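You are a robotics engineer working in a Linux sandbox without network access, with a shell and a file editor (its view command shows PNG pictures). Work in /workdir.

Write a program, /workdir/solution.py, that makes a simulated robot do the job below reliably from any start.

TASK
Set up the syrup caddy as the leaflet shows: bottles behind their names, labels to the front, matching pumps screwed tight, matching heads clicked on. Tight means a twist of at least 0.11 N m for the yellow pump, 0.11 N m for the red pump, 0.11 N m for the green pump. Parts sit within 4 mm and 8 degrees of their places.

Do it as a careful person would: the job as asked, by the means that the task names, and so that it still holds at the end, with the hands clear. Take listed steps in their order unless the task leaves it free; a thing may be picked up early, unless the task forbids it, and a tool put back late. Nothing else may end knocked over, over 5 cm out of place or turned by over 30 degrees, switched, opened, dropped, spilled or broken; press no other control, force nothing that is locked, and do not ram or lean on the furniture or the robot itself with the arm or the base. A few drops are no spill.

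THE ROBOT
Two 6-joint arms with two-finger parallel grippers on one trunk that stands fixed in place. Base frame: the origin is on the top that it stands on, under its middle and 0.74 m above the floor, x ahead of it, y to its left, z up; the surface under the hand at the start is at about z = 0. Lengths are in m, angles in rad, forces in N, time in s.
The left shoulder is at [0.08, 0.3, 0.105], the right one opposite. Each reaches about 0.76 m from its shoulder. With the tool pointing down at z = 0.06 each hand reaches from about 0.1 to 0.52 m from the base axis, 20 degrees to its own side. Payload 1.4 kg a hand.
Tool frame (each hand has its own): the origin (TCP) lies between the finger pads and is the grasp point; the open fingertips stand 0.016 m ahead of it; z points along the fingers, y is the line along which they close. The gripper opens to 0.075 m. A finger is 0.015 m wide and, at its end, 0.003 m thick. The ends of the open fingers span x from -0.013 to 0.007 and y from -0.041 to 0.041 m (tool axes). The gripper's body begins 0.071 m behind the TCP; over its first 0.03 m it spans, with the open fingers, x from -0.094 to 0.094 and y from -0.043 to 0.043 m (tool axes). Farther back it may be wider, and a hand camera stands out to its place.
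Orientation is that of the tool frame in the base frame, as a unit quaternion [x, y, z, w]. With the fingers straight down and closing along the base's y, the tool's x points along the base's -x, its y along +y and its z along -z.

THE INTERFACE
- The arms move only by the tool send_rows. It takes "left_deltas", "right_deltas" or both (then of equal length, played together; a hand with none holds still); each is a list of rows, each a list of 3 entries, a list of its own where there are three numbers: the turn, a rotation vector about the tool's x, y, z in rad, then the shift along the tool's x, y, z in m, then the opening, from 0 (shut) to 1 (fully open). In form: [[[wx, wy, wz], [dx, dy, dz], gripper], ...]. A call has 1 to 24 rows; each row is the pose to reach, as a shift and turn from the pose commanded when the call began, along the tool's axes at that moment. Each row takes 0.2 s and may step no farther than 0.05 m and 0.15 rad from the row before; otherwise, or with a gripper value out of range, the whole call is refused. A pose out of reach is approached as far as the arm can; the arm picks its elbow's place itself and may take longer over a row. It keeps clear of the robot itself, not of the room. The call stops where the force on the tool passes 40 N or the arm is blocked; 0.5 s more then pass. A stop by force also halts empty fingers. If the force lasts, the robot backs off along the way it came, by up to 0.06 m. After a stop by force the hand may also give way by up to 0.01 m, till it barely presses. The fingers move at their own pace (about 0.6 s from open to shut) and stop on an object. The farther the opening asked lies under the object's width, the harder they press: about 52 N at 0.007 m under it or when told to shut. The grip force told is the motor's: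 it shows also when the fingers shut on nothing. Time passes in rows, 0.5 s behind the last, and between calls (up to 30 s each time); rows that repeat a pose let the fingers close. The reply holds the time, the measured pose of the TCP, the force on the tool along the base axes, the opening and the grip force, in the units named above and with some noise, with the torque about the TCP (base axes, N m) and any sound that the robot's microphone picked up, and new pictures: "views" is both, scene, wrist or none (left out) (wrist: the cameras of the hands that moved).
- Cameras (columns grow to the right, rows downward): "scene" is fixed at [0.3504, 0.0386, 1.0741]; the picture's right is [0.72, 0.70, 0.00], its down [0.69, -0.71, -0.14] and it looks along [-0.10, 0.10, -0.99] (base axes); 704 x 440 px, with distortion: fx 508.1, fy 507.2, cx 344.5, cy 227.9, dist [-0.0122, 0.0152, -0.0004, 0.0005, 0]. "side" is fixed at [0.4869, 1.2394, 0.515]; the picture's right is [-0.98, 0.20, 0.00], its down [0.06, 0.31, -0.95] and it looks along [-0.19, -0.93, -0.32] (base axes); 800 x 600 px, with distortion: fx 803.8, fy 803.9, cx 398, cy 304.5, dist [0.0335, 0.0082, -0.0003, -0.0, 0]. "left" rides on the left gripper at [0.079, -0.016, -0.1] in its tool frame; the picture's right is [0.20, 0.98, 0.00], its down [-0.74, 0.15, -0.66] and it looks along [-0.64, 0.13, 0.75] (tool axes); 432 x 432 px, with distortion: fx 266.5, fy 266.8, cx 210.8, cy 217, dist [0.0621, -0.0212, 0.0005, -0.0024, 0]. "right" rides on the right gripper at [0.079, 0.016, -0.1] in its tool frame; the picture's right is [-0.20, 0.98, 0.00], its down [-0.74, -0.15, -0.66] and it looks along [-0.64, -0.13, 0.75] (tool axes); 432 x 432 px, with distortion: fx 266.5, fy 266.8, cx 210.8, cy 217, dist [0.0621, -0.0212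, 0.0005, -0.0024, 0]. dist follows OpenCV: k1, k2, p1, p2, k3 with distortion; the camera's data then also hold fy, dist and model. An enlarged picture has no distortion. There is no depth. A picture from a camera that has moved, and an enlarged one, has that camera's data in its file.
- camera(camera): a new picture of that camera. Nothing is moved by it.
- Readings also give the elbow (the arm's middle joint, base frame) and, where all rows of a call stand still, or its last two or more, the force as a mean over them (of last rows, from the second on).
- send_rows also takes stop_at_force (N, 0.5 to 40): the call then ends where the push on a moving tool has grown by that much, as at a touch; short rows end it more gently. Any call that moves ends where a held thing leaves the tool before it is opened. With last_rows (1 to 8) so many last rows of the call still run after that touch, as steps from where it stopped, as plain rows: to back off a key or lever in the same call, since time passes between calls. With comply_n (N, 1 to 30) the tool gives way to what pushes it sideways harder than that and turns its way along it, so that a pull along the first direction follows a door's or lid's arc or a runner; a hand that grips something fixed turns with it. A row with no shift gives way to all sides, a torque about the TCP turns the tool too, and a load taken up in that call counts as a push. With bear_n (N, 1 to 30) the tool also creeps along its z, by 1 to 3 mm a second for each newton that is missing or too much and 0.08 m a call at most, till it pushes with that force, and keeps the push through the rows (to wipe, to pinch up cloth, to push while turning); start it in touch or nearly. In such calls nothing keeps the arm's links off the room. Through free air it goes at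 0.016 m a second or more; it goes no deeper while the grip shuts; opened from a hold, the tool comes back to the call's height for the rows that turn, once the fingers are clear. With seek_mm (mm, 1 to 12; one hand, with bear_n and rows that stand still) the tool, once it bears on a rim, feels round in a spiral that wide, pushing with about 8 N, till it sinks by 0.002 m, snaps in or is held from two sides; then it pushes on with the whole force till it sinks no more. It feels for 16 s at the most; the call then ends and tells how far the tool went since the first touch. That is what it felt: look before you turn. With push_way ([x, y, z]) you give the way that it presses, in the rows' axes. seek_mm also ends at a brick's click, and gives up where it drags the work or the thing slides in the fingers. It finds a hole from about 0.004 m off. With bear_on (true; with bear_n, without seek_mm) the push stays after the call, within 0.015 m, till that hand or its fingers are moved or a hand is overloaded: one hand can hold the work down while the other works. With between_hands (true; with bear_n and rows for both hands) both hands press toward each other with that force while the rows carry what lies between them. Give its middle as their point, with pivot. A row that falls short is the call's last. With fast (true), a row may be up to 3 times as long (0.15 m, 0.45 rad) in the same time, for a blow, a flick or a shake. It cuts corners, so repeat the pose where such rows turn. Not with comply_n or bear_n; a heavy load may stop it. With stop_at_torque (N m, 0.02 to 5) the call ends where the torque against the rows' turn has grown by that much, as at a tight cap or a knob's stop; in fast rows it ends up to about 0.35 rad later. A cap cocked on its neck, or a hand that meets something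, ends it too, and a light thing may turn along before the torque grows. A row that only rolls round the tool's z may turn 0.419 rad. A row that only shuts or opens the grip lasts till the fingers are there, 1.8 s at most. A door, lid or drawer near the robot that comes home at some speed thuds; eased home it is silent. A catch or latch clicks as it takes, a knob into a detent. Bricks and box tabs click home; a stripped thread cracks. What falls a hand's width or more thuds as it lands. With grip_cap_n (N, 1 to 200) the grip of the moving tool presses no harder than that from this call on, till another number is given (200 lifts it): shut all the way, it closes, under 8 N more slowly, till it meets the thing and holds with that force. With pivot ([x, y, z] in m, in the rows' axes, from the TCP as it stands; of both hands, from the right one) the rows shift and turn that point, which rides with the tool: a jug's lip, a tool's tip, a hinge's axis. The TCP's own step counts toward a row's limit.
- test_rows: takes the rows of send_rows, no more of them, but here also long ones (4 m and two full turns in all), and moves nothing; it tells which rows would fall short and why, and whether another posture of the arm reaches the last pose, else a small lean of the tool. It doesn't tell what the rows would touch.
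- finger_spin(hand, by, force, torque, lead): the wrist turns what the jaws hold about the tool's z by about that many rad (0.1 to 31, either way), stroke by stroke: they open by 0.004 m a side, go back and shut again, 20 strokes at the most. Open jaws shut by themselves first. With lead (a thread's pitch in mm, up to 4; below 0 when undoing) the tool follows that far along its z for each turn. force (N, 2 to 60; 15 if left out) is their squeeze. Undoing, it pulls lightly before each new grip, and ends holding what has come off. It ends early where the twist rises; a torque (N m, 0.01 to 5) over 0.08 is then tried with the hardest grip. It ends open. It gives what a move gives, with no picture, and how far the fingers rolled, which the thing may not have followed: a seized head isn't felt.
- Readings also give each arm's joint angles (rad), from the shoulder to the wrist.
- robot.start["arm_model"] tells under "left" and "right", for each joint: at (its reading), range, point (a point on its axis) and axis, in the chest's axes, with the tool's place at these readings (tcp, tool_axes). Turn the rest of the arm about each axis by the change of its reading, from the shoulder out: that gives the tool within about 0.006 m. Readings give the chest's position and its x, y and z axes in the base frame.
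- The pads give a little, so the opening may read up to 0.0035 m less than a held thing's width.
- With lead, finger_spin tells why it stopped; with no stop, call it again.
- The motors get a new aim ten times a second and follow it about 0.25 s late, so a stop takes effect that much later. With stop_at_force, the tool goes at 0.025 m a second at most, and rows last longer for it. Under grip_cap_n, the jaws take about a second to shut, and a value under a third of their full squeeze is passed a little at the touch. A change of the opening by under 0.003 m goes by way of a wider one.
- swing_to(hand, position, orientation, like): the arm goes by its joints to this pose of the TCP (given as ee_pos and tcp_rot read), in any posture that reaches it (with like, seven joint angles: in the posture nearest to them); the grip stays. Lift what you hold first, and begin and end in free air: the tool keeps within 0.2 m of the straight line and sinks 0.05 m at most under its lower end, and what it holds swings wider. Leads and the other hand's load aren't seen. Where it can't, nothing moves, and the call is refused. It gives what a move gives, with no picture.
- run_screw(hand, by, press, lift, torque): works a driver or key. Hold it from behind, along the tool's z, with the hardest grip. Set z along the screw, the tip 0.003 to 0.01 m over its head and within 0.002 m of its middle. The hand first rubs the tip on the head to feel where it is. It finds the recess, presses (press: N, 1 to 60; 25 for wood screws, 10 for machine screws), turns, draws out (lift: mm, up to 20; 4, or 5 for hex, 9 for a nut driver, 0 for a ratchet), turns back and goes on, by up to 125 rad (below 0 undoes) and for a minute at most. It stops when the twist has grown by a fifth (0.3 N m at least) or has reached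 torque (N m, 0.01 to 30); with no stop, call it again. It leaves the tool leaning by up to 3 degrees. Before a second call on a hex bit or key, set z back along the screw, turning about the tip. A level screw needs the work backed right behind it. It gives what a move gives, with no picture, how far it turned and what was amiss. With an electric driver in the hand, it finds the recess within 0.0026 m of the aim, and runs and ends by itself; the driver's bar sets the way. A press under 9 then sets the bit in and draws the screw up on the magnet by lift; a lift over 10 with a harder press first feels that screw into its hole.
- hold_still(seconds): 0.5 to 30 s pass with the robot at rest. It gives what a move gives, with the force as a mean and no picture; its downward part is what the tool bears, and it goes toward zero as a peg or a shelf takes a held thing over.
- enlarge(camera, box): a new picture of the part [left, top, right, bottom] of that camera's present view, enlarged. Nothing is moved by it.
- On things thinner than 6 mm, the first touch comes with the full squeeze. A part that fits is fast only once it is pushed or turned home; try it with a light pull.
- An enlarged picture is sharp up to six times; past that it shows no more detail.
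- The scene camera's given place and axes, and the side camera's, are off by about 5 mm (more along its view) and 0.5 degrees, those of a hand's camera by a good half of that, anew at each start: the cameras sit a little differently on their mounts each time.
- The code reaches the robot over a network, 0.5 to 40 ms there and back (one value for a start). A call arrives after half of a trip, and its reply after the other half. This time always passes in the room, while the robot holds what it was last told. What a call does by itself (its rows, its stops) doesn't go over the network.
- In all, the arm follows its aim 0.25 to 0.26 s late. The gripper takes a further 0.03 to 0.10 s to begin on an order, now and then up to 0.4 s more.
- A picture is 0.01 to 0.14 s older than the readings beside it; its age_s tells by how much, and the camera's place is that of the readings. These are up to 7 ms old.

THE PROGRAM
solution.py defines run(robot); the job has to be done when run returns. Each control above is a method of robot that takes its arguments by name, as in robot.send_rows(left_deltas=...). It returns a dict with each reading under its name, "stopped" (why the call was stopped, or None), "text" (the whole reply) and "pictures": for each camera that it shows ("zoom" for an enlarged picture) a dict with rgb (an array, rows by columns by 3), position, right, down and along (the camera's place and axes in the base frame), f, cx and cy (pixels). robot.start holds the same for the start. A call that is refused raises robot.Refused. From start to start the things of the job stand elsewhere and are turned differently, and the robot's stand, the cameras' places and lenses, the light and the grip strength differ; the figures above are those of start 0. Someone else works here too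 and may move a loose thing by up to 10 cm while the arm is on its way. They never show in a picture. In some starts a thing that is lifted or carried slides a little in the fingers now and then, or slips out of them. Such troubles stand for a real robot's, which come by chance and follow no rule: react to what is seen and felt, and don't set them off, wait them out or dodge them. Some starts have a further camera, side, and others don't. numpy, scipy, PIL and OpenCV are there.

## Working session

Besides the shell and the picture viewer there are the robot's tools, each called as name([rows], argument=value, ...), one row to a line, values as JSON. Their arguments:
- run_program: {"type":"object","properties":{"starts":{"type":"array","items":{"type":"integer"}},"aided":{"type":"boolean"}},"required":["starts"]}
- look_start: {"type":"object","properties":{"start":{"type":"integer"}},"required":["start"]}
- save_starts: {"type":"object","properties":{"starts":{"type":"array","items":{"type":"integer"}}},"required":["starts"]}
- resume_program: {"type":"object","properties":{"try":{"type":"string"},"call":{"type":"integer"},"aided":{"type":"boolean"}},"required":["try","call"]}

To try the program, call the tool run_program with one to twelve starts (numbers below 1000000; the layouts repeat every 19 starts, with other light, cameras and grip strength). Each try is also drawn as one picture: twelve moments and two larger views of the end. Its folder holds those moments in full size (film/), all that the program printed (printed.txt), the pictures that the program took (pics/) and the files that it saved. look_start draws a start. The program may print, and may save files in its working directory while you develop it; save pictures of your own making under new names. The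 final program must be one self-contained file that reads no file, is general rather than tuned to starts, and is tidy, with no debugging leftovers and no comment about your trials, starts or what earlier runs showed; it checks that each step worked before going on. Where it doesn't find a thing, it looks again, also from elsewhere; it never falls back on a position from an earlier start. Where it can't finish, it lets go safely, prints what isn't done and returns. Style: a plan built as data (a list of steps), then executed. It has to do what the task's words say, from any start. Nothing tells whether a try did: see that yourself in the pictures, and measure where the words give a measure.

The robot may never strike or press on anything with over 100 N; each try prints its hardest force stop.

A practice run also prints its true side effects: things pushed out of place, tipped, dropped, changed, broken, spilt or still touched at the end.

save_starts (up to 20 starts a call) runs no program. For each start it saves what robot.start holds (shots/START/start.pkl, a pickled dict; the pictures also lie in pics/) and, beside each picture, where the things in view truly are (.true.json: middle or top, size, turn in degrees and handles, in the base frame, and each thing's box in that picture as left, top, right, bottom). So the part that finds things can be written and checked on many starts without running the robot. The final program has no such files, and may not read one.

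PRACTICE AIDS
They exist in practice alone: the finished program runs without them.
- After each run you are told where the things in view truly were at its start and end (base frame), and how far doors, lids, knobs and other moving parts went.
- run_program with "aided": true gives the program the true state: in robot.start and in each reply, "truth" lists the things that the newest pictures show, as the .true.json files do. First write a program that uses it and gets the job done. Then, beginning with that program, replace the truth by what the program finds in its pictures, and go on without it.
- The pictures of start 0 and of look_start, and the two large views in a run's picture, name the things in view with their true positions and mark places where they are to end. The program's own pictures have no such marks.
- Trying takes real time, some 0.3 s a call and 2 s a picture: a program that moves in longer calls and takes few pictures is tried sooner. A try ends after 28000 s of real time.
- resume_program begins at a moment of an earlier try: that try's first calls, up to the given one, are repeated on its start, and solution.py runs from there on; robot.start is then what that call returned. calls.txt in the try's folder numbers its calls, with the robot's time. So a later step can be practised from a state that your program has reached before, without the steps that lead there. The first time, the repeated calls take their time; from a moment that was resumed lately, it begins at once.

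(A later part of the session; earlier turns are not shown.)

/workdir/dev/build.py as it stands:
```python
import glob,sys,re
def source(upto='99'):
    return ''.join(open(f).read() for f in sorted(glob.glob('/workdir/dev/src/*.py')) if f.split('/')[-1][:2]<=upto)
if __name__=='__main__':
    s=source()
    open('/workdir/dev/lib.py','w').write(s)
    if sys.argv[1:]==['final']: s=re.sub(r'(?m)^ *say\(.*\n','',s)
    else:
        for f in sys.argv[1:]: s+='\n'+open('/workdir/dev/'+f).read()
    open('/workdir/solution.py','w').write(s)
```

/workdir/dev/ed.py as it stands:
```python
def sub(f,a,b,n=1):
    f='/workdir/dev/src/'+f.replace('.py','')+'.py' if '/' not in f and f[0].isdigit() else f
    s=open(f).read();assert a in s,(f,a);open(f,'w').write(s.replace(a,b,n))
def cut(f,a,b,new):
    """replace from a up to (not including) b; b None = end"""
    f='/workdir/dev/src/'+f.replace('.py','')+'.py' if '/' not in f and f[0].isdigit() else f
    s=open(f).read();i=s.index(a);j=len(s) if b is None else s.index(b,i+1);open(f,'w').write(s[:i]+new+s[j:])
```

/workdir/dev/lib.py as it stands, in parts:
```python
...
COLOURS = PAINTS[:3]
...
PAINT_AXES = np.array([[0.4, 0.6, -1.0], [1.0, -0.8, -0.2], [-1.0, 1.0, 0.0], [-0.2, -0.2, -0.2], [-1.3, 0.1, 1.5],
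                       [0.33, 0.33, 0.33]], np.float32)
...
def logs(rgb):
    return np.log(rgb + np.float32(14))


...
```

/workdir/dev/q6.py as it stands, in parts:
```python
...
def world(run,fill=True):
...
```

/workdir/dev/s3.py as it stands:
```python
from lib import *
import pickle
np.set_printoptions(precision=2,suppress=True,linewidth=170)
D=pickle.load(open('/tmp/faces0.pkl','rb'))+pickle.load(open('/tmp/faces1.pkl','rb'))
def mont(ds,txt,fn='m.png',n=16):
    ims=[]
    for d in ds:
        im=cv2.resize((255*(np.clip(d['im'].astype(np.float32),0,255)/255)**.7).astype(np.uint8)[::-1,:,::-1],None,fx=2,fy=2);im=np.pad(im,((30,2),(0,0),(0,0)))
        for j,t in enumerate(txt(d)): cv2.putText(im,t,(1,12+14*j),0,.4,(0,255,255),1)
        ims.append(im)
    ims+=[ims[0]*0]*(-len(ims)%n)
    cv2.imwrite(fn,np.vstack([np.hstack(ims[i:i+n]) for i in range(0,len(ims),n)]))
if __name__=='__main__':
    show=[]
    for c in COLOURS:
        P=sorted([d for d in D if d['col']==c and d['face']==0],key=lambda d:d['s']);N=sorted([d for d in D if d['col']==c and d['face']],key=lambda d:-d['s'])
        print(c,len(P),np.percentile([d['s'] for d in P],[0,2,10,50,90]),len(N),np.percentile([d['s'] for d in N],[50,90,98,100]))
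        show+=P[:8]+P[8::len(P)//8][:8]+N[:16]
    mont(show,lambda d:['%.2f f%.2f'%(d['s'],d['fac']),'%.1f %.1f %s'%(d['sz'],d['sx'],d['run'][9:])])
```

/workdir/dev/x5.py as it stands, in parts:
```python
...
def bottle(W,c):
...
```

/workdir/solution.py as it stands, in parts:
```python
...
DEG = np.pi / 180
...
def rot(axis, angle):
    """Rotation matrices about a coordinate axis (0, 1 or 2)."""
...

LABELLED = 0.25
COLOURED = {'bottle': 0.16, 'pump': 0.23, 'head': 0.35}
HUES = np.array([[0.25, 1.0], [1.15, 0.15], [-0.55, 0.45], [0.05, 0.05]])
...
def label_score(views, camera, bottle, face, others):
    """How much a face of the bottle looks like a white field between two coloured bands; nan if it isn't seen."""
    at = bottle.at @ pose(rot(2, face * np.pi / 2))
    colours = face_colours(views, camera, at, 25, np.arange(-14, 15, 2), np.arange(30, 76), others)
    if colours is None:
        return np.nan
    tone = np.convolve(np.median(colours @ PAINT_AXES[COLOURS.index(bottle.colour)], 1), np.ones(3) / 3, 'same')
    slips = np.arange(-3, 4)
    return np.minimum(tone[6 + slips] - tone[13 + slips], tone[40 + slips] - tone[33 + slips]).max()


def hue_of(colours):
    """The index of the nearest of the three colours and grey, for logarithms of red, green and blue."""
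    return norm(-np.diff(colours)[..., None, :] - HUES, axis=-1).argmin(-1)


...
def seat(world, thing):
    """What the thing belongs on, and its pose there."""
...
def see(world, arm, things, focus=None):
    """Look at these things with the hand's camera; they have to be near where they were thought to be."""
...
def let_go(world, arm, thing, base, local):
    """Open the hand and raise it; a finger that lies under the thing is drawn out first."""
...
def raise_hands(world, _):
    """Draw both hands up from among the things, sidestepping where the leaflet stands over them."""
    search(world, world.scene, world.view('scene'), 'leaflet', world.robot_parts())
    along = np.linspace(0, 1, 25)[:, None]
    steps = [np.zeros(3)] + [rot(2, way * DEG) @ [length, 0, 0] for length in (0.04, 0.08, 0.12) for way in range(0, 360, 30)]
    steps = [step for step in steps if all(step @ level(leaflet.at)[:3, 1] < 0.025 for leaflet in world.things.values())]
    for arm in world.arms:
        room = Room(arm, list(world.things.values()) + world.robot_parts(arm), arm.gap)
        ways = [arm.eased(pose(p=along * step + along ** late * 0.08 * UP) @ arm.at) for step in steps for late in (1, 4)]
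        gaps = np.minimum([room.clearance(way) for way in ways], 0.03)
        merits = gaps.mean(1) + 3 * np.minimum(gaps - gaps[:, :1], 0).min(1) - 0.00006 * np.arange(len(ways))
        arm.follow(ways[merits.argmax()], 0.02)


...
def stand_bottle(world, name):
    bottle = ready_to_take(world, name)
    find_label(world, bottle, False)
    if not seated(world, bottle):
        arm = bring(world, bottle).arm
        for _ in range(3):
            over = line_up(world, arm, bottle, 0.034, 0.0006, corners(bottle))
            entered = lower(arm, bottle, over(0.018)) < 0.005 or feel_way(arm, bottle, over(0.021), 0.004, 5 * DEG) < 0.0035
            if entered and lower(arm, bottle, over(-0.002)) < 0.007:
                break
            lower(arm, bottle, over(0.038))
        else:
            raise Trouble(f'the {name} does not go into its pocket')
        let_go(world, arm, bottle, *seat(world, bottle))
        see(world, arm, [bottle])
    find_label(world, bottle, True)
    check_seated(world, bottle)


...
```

View /workdir/dev/m.png

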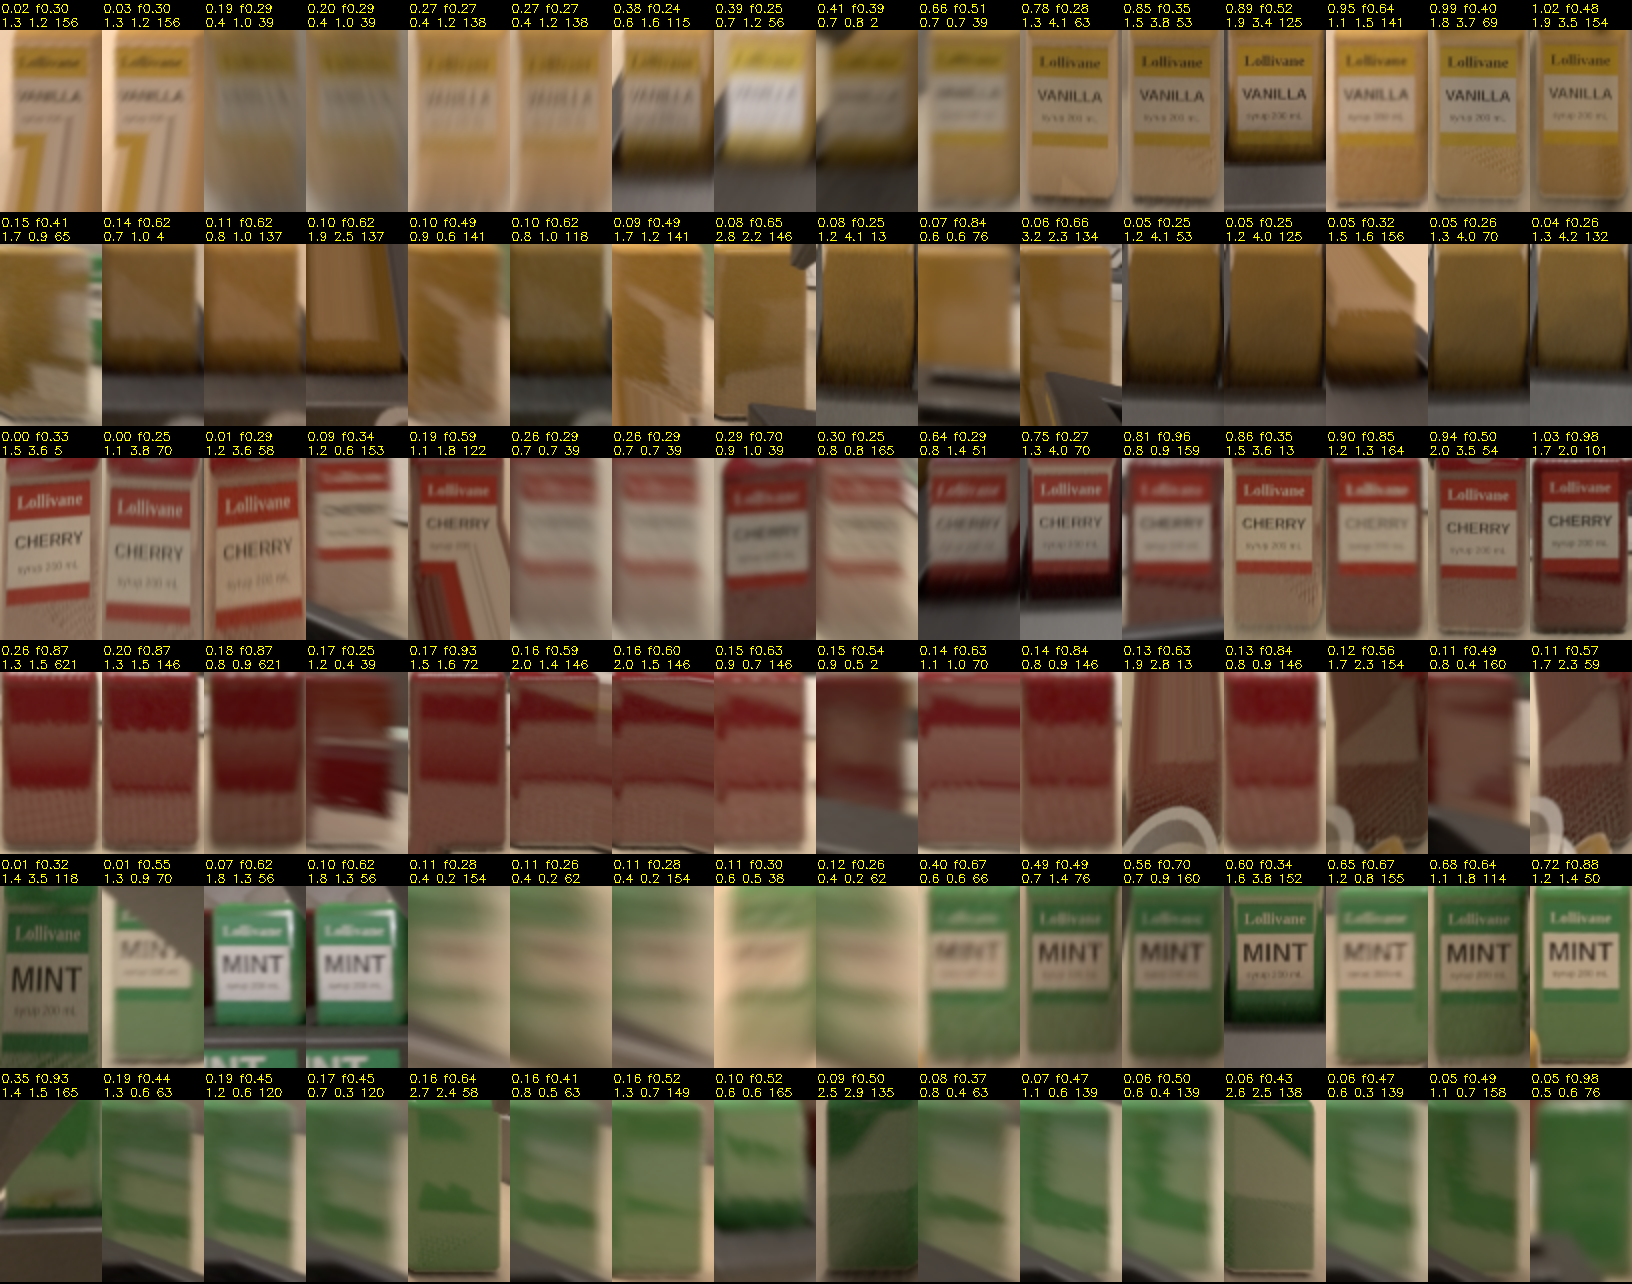

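```bash
cd /workdir/dev; cat > s4.py <<'E'
from s3 import *
for c in COLOURS:
    P=[d for d in D if d['col']==c and d['face']==0 and d['s']>.5]
    b=np.median([logs(d['im'].astype(np.float32))[:,11:40:2].mean((1,2))-logs(d['im'].astype(np.float32))[44:64,11:40:2].mean() for d in P],0);print(c,dict(zip(range(42,68),(b[42:68]*100).round().astype(int).tolist())))
def score(d,k):
    colours=logs(d['im'].astype(np.float32))[30:76,11:40:2]
    tone=np.convolve(np.median(colours@PAINT_AXES[COLOURS.index(d['col'])],1),np.ones(3)/3,'same')
    light=np.convolve(colours.mean((1,2)),np.ones(3)/3,'same')
    slips=np.arange(-3,4)
    bands=np.minimum(tone[6+slips]-tone[13+slips],tone[40+slips]-tone[33+slips])
    ink=np.minimum(light[20+slips],light[31+slips])-light[26+slips]
    return bands.max(),ink.max(),np.minimum(bands,k*ink).max(),np.minimum(bands.max(),k*ink.max()),np.minimum(bands,np.maximum(k*ink,.2)).max()
for k in (3,4,6):
  print('k',k)
  for c in COLOURS:
    P=np.array([score(d,k) for d in D if d['col']==c and d['face']==0]);N=np.array([score(d,k) for d in D if d['col']==c and d['face']])
    for j in (0,1,2,3)[(k>3)*2:]: print(' ',c,j,np.percentile(P[:,j],[0,2,5,10,50]),np.percentile(N[:,j],[90,98,99.5,100]),'P>.25 %.3f P<.0625 %.3f N<.0625 %.3f'%((P[:,j]>.25).mean(),(P[:,j]<.0625).mean(),(N[:,j]<.0625).mean()))
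N=sorted([d for d in D if d['face']],key=lambda d:-score(d,4)[2]);P=sorted([d for d in D if not d['face'] and d['s']>.25],key=lambda d:score(d,4)[2])
mont(N[:16]+P[:48],lambda d:['%.2f %.2f %.2f'%score(d,4)[:3],'%.1f f%.2f %s'%(d['sz'],d['fac'],d['run'][9:])])
E
python3 s4.py
```

```text
yellow {42: 10, 43: 10, 44: 10, 45: 5, 46: -1, 47: -4, 48: 1, 49: 7, 50: 11, 51: 11, 52: 12, 53: 11, 54: 11, 55: 2, 56: -16, 57: -23, 58: -23, 59: -21, 60: -11, 61: 6, 62: 11, 63: 11, 64: 11, 65: 10, 66: 8, 67: -2}
red {42: 10, 43: 9, 44: 6, 45: 1, 46: -2, 47: -1, 48: 5, 49: 10, 50: 11, 51: 12, 52: 12, 53: 11, 54: 7, 55: -4, 56: -15, 57: -20, 58: -22, 59: -20, 60: -10, 61: 5, 62: 11, 63: 12, 64: 12, 65: 10, 66: 1, 67: -27}
green {42: 22, 43: 21, 44: 18, 45: 12, 46: 8, 47: 10, 48: 16, 49: 22, 50: 23, 51: 23, 52: 18, 53: 7, 54: -11, 55: -22, 56: -24, 57: -24, 58: -23, 59: -24, 60: -25, 61: -20, 62: -2, 63: 19, 64: 23, 65: 22, 66: 13, 67: -16}
k 3
  yellow 0 [0.02 0.41 0.49 0.59 0.89] [0.01 0.04 0.1  0.15] P>.25 0.991 P<.0625 0.004 N<.0625 0.986
  yellow 1 [-0.    0.11  0.18  0.21  0.33] [0.01 0.05 0.09 0.11] P>.25 0.782 P<.0625 0.011 N<.0625 0.988
  yellow 2 [-0.23  0.26  0.38  0.48  0.81] [-0.01 -0.    0.01  0.01] P>.25 0.983 P<.0625 0.007 N<.0625 1.000
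  yellow 3 [-0.01  0.27  0.45  0.57  0.85] [-0.01  0.    0.01  0.02] P>.25 0.985 P<.0625 0.007 N<.0625 1.000
  red 0 [-0.    0.28  0.5   0.58  0.85] [0.02 0.11 0.16 0.26] P>.25 0.984 P<.0625 0.010 N<.0625 0.957
  red 1 [-0.03  0.15  0.2   0.23  0.32] [0.03 0.1  0.16 0.23] P>.25 0.831 P<.0625 0.006 N<.0625 0.954
  red 2 [-0.46  0.25  0.36  0.46  0.7 ] [-0.    0.01  0.02  0.05] P>.25 0.979 P<.0625 0.012 N<.0625 1.000
  red 3 [-0.1   0.26  0.48  0.57  0.82] [-0.    0.02  0.04  0.05] P>.25 0.984 P<.0625 0.010 N<.0625 1.000
  green 0 [0.   0.11 0.24 0.36 0.59] [0.01 0.06 0.17 0.35] P>.25 0.940 P<.0625 0.011 N<.0625 0.983
  green 1 [-0.05  0.07  0.19  0.22  0.32] [0.01 0.06 0.08 0.12] P>.25 0.798 P<.0625 0.019 N<.0625 0.986
  green 2 [-0.36  0.1   0.2   0.31  0.45] [-0.    0.01  0.06  0.19] P>.25 0.925 P<.0625 0.015 N<.0625 0.995
  green 3 [-0.14  0.11  0.23  0.35  0.59] [-0.    0.01  0.06  0.19] P>.25 0.935 P<.0625 0.015 N<.0625 0.995
k 4
  yellow 2 [-0.3   0.3   0.41  0.53  0.86] [-0.01 -0.    0.01  0.02] P>.25 0.985 P<.0625 0.007 N<.0625 1.000
  yellow 3 [-0.02  0.34  0.46  0.59  0.88] [-0.01  0.    0.01  0.02] P>.25 0.985 P<.0625 0.007 N<.0625 1.000
  red 2 [-0.46  0.28  0.39  0.51  0.74] [-0.    0.01  0.02  0.05] P>.25 0.979 P<.0625 0.012 N<.0625 1.000
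  red 3 [-0.14  0.28  0.5   0.57  0.85] [-0.    0.02  0.04  0.05] P>.25 0.984 P<.0625 0.010 N<.0625 1.000
  green 2 [-0.36  0.1   0.21  0.32  0.48] [-0.01  0.01  0.07  0.19] P>.25 0.931 P<.0625 0.015 N<.0625 0.994
  green 3 [-0.19  0.11  0.23  0.35  0.59] [-0.    0.01  0.07  0.19] P>.25 0.935 P<.0625 0.015 N<.0625 0.994
k 6
  yellow 2 [-0.45  0.32  0.43  0.54  0.87] [-0.01 -0.    0.01  0.02] P>.25 0.987 P<.0625 0.007 N<.0625 1.000
  yellow 3 [-0.02  0.38  0.48  0.59  0.88] [-0.01  0.    0.01  0.03] P>.25 0.987 P<.0625 0.007 N<.0625 1.000
  red 2 [-0.46  0.28  0.42  0.53  0.79] [-0.    0.01  0.02  0.05] P>.25 0.979 P<.0625 0.012 N<.0625 1.000
  red 3 [-0.21  0.28  0.5   0.57  0.85] [-0.    0.02  0.05  0.06] P>.25 0.984 P<.0625 0.010 N<.0625 1.000
  green 2 [-0.36  0.1   0.23  0.35  0.51] [-0.01  0.01  0.1   0.19] P>.25 0.931 P<.0625 0.015 N<.0625 0.994
  green 3 [-0.28  0.11  0.23  0.35  0.59] [-0.    0.01  0.1   0.19] P>.25 0.935 P<.0625 0.015 N<.0625 0.994
```

View /workdir/dev/m.png

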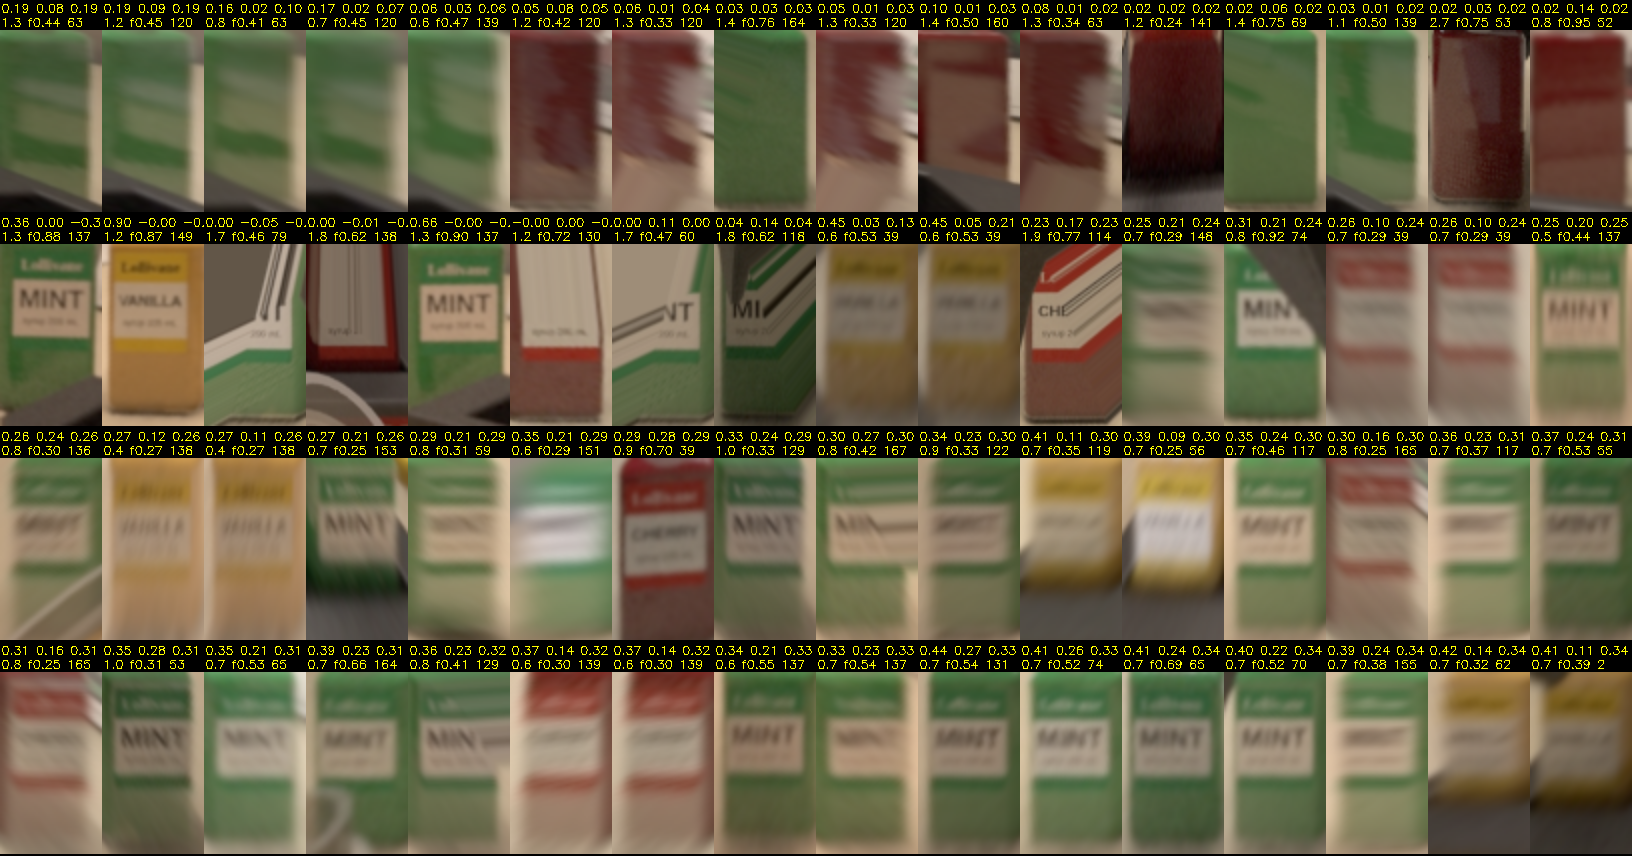

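```bash
cd /workdir/dev; cat > s5.py <<'E'
from s3 import *
def score(d,k,n):
    colours=logs(d['im'].astype(np.float32))[30:76,11:40:2]
    tone=np.convolve(np.median(colours@PAINT_AXES[COLOURS.index(d['col'])],1),np.ones(3)/3,'same')
    light=np.convolve(colours.mean((1,2)),np.ones(3)/3,'same')
    slips=np.arange(-n,n+1)
    bands=np.minimum(tone[6+slips]-tone[13+slips],tone[40+slips]-tone[33+slips])
    ink=np.minimum(light[21+slips],light[33+slips])-light[28+slips]
    return min(bands.max(),k*ink.max()),np.minimum(bands,k*ink).max()
for k,n in ((2,3),(2,4),(3,3),(3,4)):
  for j in (0,1):
    print('k',k,n,j)
    for c in COLOURS:
        P=np.array([score(d,k,n)[j] for d in D if d['col']==c and d['face']==0]);N=np.array([score(d,k,n)[j] for d in D if d['col']==c and d['face']])
        print('  ',c,np.percentile(P,[2,5,10,50]),np.percentile(N,[98,99.5,100]),'P>.25 %.3f P>.4 %.3f P<.0625 %.3f N<.0625 %.3f'%((P>.25).mean(),(P>.4).mean(),(P<.0625).mean(),(N<.0625).mean()))
E
python3 s5.py; cat ed.py; grep -n "say(" src/*.py | cut -c1-140 | head -20
```

```text
k 2 3 0
   yellow [0.23 0.37 0.43 0.65] [0.   0.01 0.02] P>.25 0.974 P>.4 0.926 P<.0625 0.004 N<.0625 1.000
   red [0.22 0.39 0.46 0.65] [0.01 0.02 0.05] P>.25 0.977 P>.4 0.946 P<.0625 0.010 N<.0625 1.000
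   green [0.1  0.24 0.35 0.58] [0.01 0.06 0.1 ] P>.25 0.938 P>.4 0.856 P<.0625 0.013 N<.0625 0.997
k 2 3 1
   yellow [0.23 0.37 0.43 0.65] [-0.    0.01  0.02] P>.25 0.974 P>.4 0.926 P<.0625 0.004 N<.0625 1.000
   red [0.21 0.39 0.46 0.65] [0.01 0.02 0.02] P>.25 0.977 P>.4 0.946 P<.0625 0.012 N<.0625 1.000
   green [0.1  0.24 0.35 0.57] [0.   0.06 0.1 ] P>.25 0.938 P>.4 0.856 P<.0625 0.013 N<.0625 0.997
k 2 4 0
   yellow [0.23 0.37 0.43 0.65] [0.   0.01 0.04] P>.25 0.974 P>.4 0.926 P<.0625 0.004 N<.0625 1.000
   red [0.22 0.4  0.46 0.65] [0.02 0.04 0.05] P>.25 0.977 P>.4 0.948 P<.0625 0.010 N<.0625 1.000
   green [0.11 0.24 0.36 0.58] [0.01 0.06 0.17] P>.25 0.944 P>.4 0.858 P<.0625 0.011 N<.0625 0.994
k 2 4 1
   yellow [0.23 0.37 0.43 0.65] [0.   0.01 0.04] P>.25 0.974 P>.4 0.926 P<.0625 0.004 N<.0625 1.000
   red [0.21 0.39 0.46 0.65] [0.01 0.02 0.03] P>.25 0.977 P>.4 0.948 P<.0625 0.012 N<.0625 1.000
   green [0.11 0.24 0.36 0.57] [0.01 0.06 0.17] P>.25 0.944 P>.4 0.858 P<.0625 0.011 N<.0625 0.997
k 3 3 0
   yellow [0.33 0.47 0.58 0.85] [0.   0.01 0.02] P>.25 0.991 P>.4 0.974 P<.0625 0.004 N<.0625 1.000
   red [0.26 0.49 0.57 0.82] [0.01 0.02 0.05] P>.25 0.984 P>.4 0.967 P<.0625 0.010 N<.0625 1.000
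   green [0.11 0.24 0.35 0.59] [0.01 0.06 0.15] P>.25 0.938 P>.4 0.856 P<.0625 0.013 N<.0625 0.995
k 3 3 1
   yellow [0.33 0.47 0.58 0.85] [-0.    0.01  0.02] P>.25 0.991 P>.4 0.972 P<.0625 0.004 N<.0625 1.000
   red [0.26 0.49 0.57 0.82] [0.01 0.02 0.02] P>.25 0.984 P>.4 0.967 P<.0625 0.012 N<.0625 1.000
   green [0.11 0.24 0.35 0.59] [0.01 0.06 0.15] P>.25 0.938 P>.4 0.856 P<.0625 0.013 N<.0625 0.995
k 3 4 0
   yellow [0.33 0.47 0.58 0.85] [0.01 0.01 0.04] P>.25 0.991 P>.4 0.974 P<.0625 0.004 N<.0625 1.000
   red [0.26 0.5  0.57 0.82] [0.02 0.04 0.07] P>.25 0.984 P>.4 0.969 P<.0625 0.010 N<.0625 0.999
   green [0.11 0.24 0.36 0.59] [0.01 0.08 0.19] P>.25 0.944 P>.4 0.858 P<.0625 0.011 N<.0625 0.992
k 3 4 1
   yellow [0.33 0.47 0.58 0.85] [0.   0.01 0.04] P>.25 0.991 P>.4 0.972 P<.0625 0.004 N<.0625 1.000
   red [0.26 0.5  0.57 0.82] [0.01 0.02 0.03] P>.25 0.984 P>.4 0.969 P<.0625 0.012 N<.0625 1.000
   green [0.11 0.24 0.36 0.59] [0.01 0.06 0.17] P>.25 0.944 P>.4 0.858 P<.0625 0.011 N<.0625 0.995
def sub(f,a,b,n=1):
    f='/workdir/dev/src/'+f.replace('.py','')+'.py' if '/' not in f and f[0].isdigit() else f
    s=open(f).read();assert a in s,(f,a);open(f,'w').write(s.replace(a,b,n))
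def cut(f,a,b,new):
    """replace from a up to (not including) b; b None = end"""
    f='/workdir/dev/src/'+f.replace('.py','')+'.py' if '/' not in f and f[0].isdigit() else f
    s=open(f).read();i=s.index(a);j=len(s) if b is None else s.index(b,i+1);open(f,'w').write(s[:i]+new+s[j:])
src/30_vision.py:282:    say('   print', scores.max().round(3))
src/60_world.py:176:        say('   fingers', round(fit.merit, 2), fit.support)
src/60_world.py:297:                say('   label', thing.name, thing.stance, np.round(scores, 2), round(yaw_of(thing.at) / DEG))
src/65_survey.py:82:    say('   search', name, *['%s %.2f %s %s;' % (f.stance[:7], m, b.name if b else '', (f.at[:3, 3] * 1000).round()) for
src/65_survey.py:109:                say('   out of place', thing.name, round(fit.support[thing.name], 2))
src/80_job.py:119:    say('   feel', thing.name, round(1000 * (thing.at[2, 3] - goal[2, 3]), 1))
src/80_job.py:438:        say('   stroke', last, resisted, round(turned / DEG), round(pump.local[2, 3] * 1000, 1), round(lean_of(-arm.at) / 
src/80_job.py:486:        say('   press', round((head.at[2, 3] - over(0.0)[2, 3]) * 1000, 1), arm.heard)
```

```bash
cd /workdir/dev; python3 - <<'E'
from ed import *
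sub('35_reading','LABELLED = 0.25\n','LABELLED, CLEARLY_LABELLED = 0.25, 0.4\n')
sub('35_reading','''    """How much a face of the bottle looks like a white field between two coloured bands; nan if it isn't seen."""''',
'''    """How much a face looks like a white field with a line of print between two coloured bands; nan if it isn't seen."""''')
cut('35_reading',"    tone = np.convolve(np.median(colours @ PAINT_AXES[COLOURS.index(bottle.colour)], 1)","\n\ndef hue_of",
'''    profiles = np.median(colours @ PAINT_AXES[COLOURS.index(bottle.colour)], 1), colours.mean((1, 2))
    tone, light = (np.convolve(profile, np.ones(3) / 3, 'same') for profile in profiles)
    slips = np.arange(-3, 4)
    bands = np.minimum(tone[6 + slips] - tone[13 + slips], tone[40 + slips] - tone[33 + slips])
    ink = np.minimum(light[21 + slips], light[33 + slips]) - light[28 + slips]
    return np.minimum(bands, 2.5 * ink).max()
''')
sub('80_job','''        let_go(world, arm, bottle, *seat(world, bottle))
        see(world, arm, [bottle])
''','''        let_go(world, arm, bottle, *seat(world, bottle))
        if LABELLED < world.faces[name][0] < CLEARLY_LABELLED:
            world.faces[name] = np.array([np.nan, 0, 0, 0])
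        see(world, arm, [bottle])
''')
sub('80_job','''    steps = [np.zeros(3)] + [rot(2, way * DEG) @ [length, 0, 0] for length in (0.04, 0.08, 0.12) for way in range(0, 360, 30)]
''','''    steps = [np.zeros(3)] + [rot(2, way * DEG) @ [length, 0, 0]
                             for length, way in product((0.04, 0.08, 0.12), range(0, 360, 30))]
''')
E
python3 build.py final; cd ..; diff dev/final_v4.py solution.py; awk 'length>125' solution.py; cd dev; timeout 200 python3 s1.py | tail -14
```

```text
745c745
< LABELLED = 0.25
---
> LABELLED, CLEARLY_LABELLED = 0.25, 0.4
765c765
<     """How much a face of the bottle looks like a white field between two coloured bands; nan if it isn't seen."""
---
>     """How much a face looks like a white field with a line of print between two coloured bands; nan if it isn't seen."""
770c770,771
<     tone = np.convolve(np.median(colours @ PAINT_AXES[COLOURS.index(bottle.colour)], 1), np.ones(3) / 3, 'same')
---
>     profiles = np.median(colours @ PAINT_AXES[COLOURS.index(bottle.colour)], 1), colours.mean((1, 2))
>     tone, light = (np.convolve(profile, np.ones(3) / 3, 'same') for profile in profiles)
772c773,775
<     return np.minimum(tone[6 + slips] - tone[13 + slips], tone[40 + slips] - tone[33 + slips]).max()
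---
>     bands = np.minimum(tone[6 + slips] - tone[13 + slips], tone[40 + slips] - tone[33 + slips])
>     ink = np.minimum(light[21 + slips], light[33 + slips]) - light[28 + slips]
>     return np.minimum(bands, 2.5 * ink).max()
2207c2210,2211
<     steps = [np.zeros(3)] + [rot(2, way * DEG) @ [length, 0, 0] for length in (0.04, 0.08, 0.12) for way in range(0, 360, 30)]
---
>     steps = [np.zeros(3)] + [rot(2, way * DEG) @ [length, 0, 0]
>                              for length, way in product((0.04, 0.08, 0.12), range(0, 360, 30))]
2303a2308,2309
>         if LABELLED < world.faces[name][0] < CLEARLY_LABELLED:
>             world.faces[name] = np.array([np.nan, 0, 0, 0])
20 0.68 [nan nan nan nan] [-0.14 -0.86  0.01  0.82]
23 0.54 [nan nan nan nan] [ 0.16 -0.8  -0.29  0.74]
27 0.86 [  nan   nan   nan -0.32] [-0.13 -0.9  -0.    0.87]
98 0.23 [nan nan nan nan] [ 0.73 -0.62 -0.78  0.53]
102 0.03 [nan nan nan nan] [ 0.76 -0.62 -0.81  0.53]
121 0.0 [nan nan nan nan] [-0.24 -0.92  0.09  0.89]
128 0.4 [  nan   nan -0.01 -0.18] [-0.75 -0.62  0.67  0.51]
131 0.7 [  nan   nan -0.08   nan] [-0.7  -0.31  0.6   0.14]
135 0.23 [nan nan nan nan] [-0.82 -0.34  0.74  0.14]
166 0.0 [nan nan nan nan] [-0.18 -0.54 -0.02  0.38]
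169 0.21 [  nan   nan   nan -0.18] [-0.26 -0.8   0.12  0.74]
173 0.77 [nan nan nan -0.] [-0.06 -0.5  -0.18  0.3 ]
176 0.53 [  nan   nan   nan -0.02] [-0.06 -0.61 -0.26  0.37]
205 0.83 [nan nan nan nan] [-0.05 -0.45 -0.18  0.25]
```

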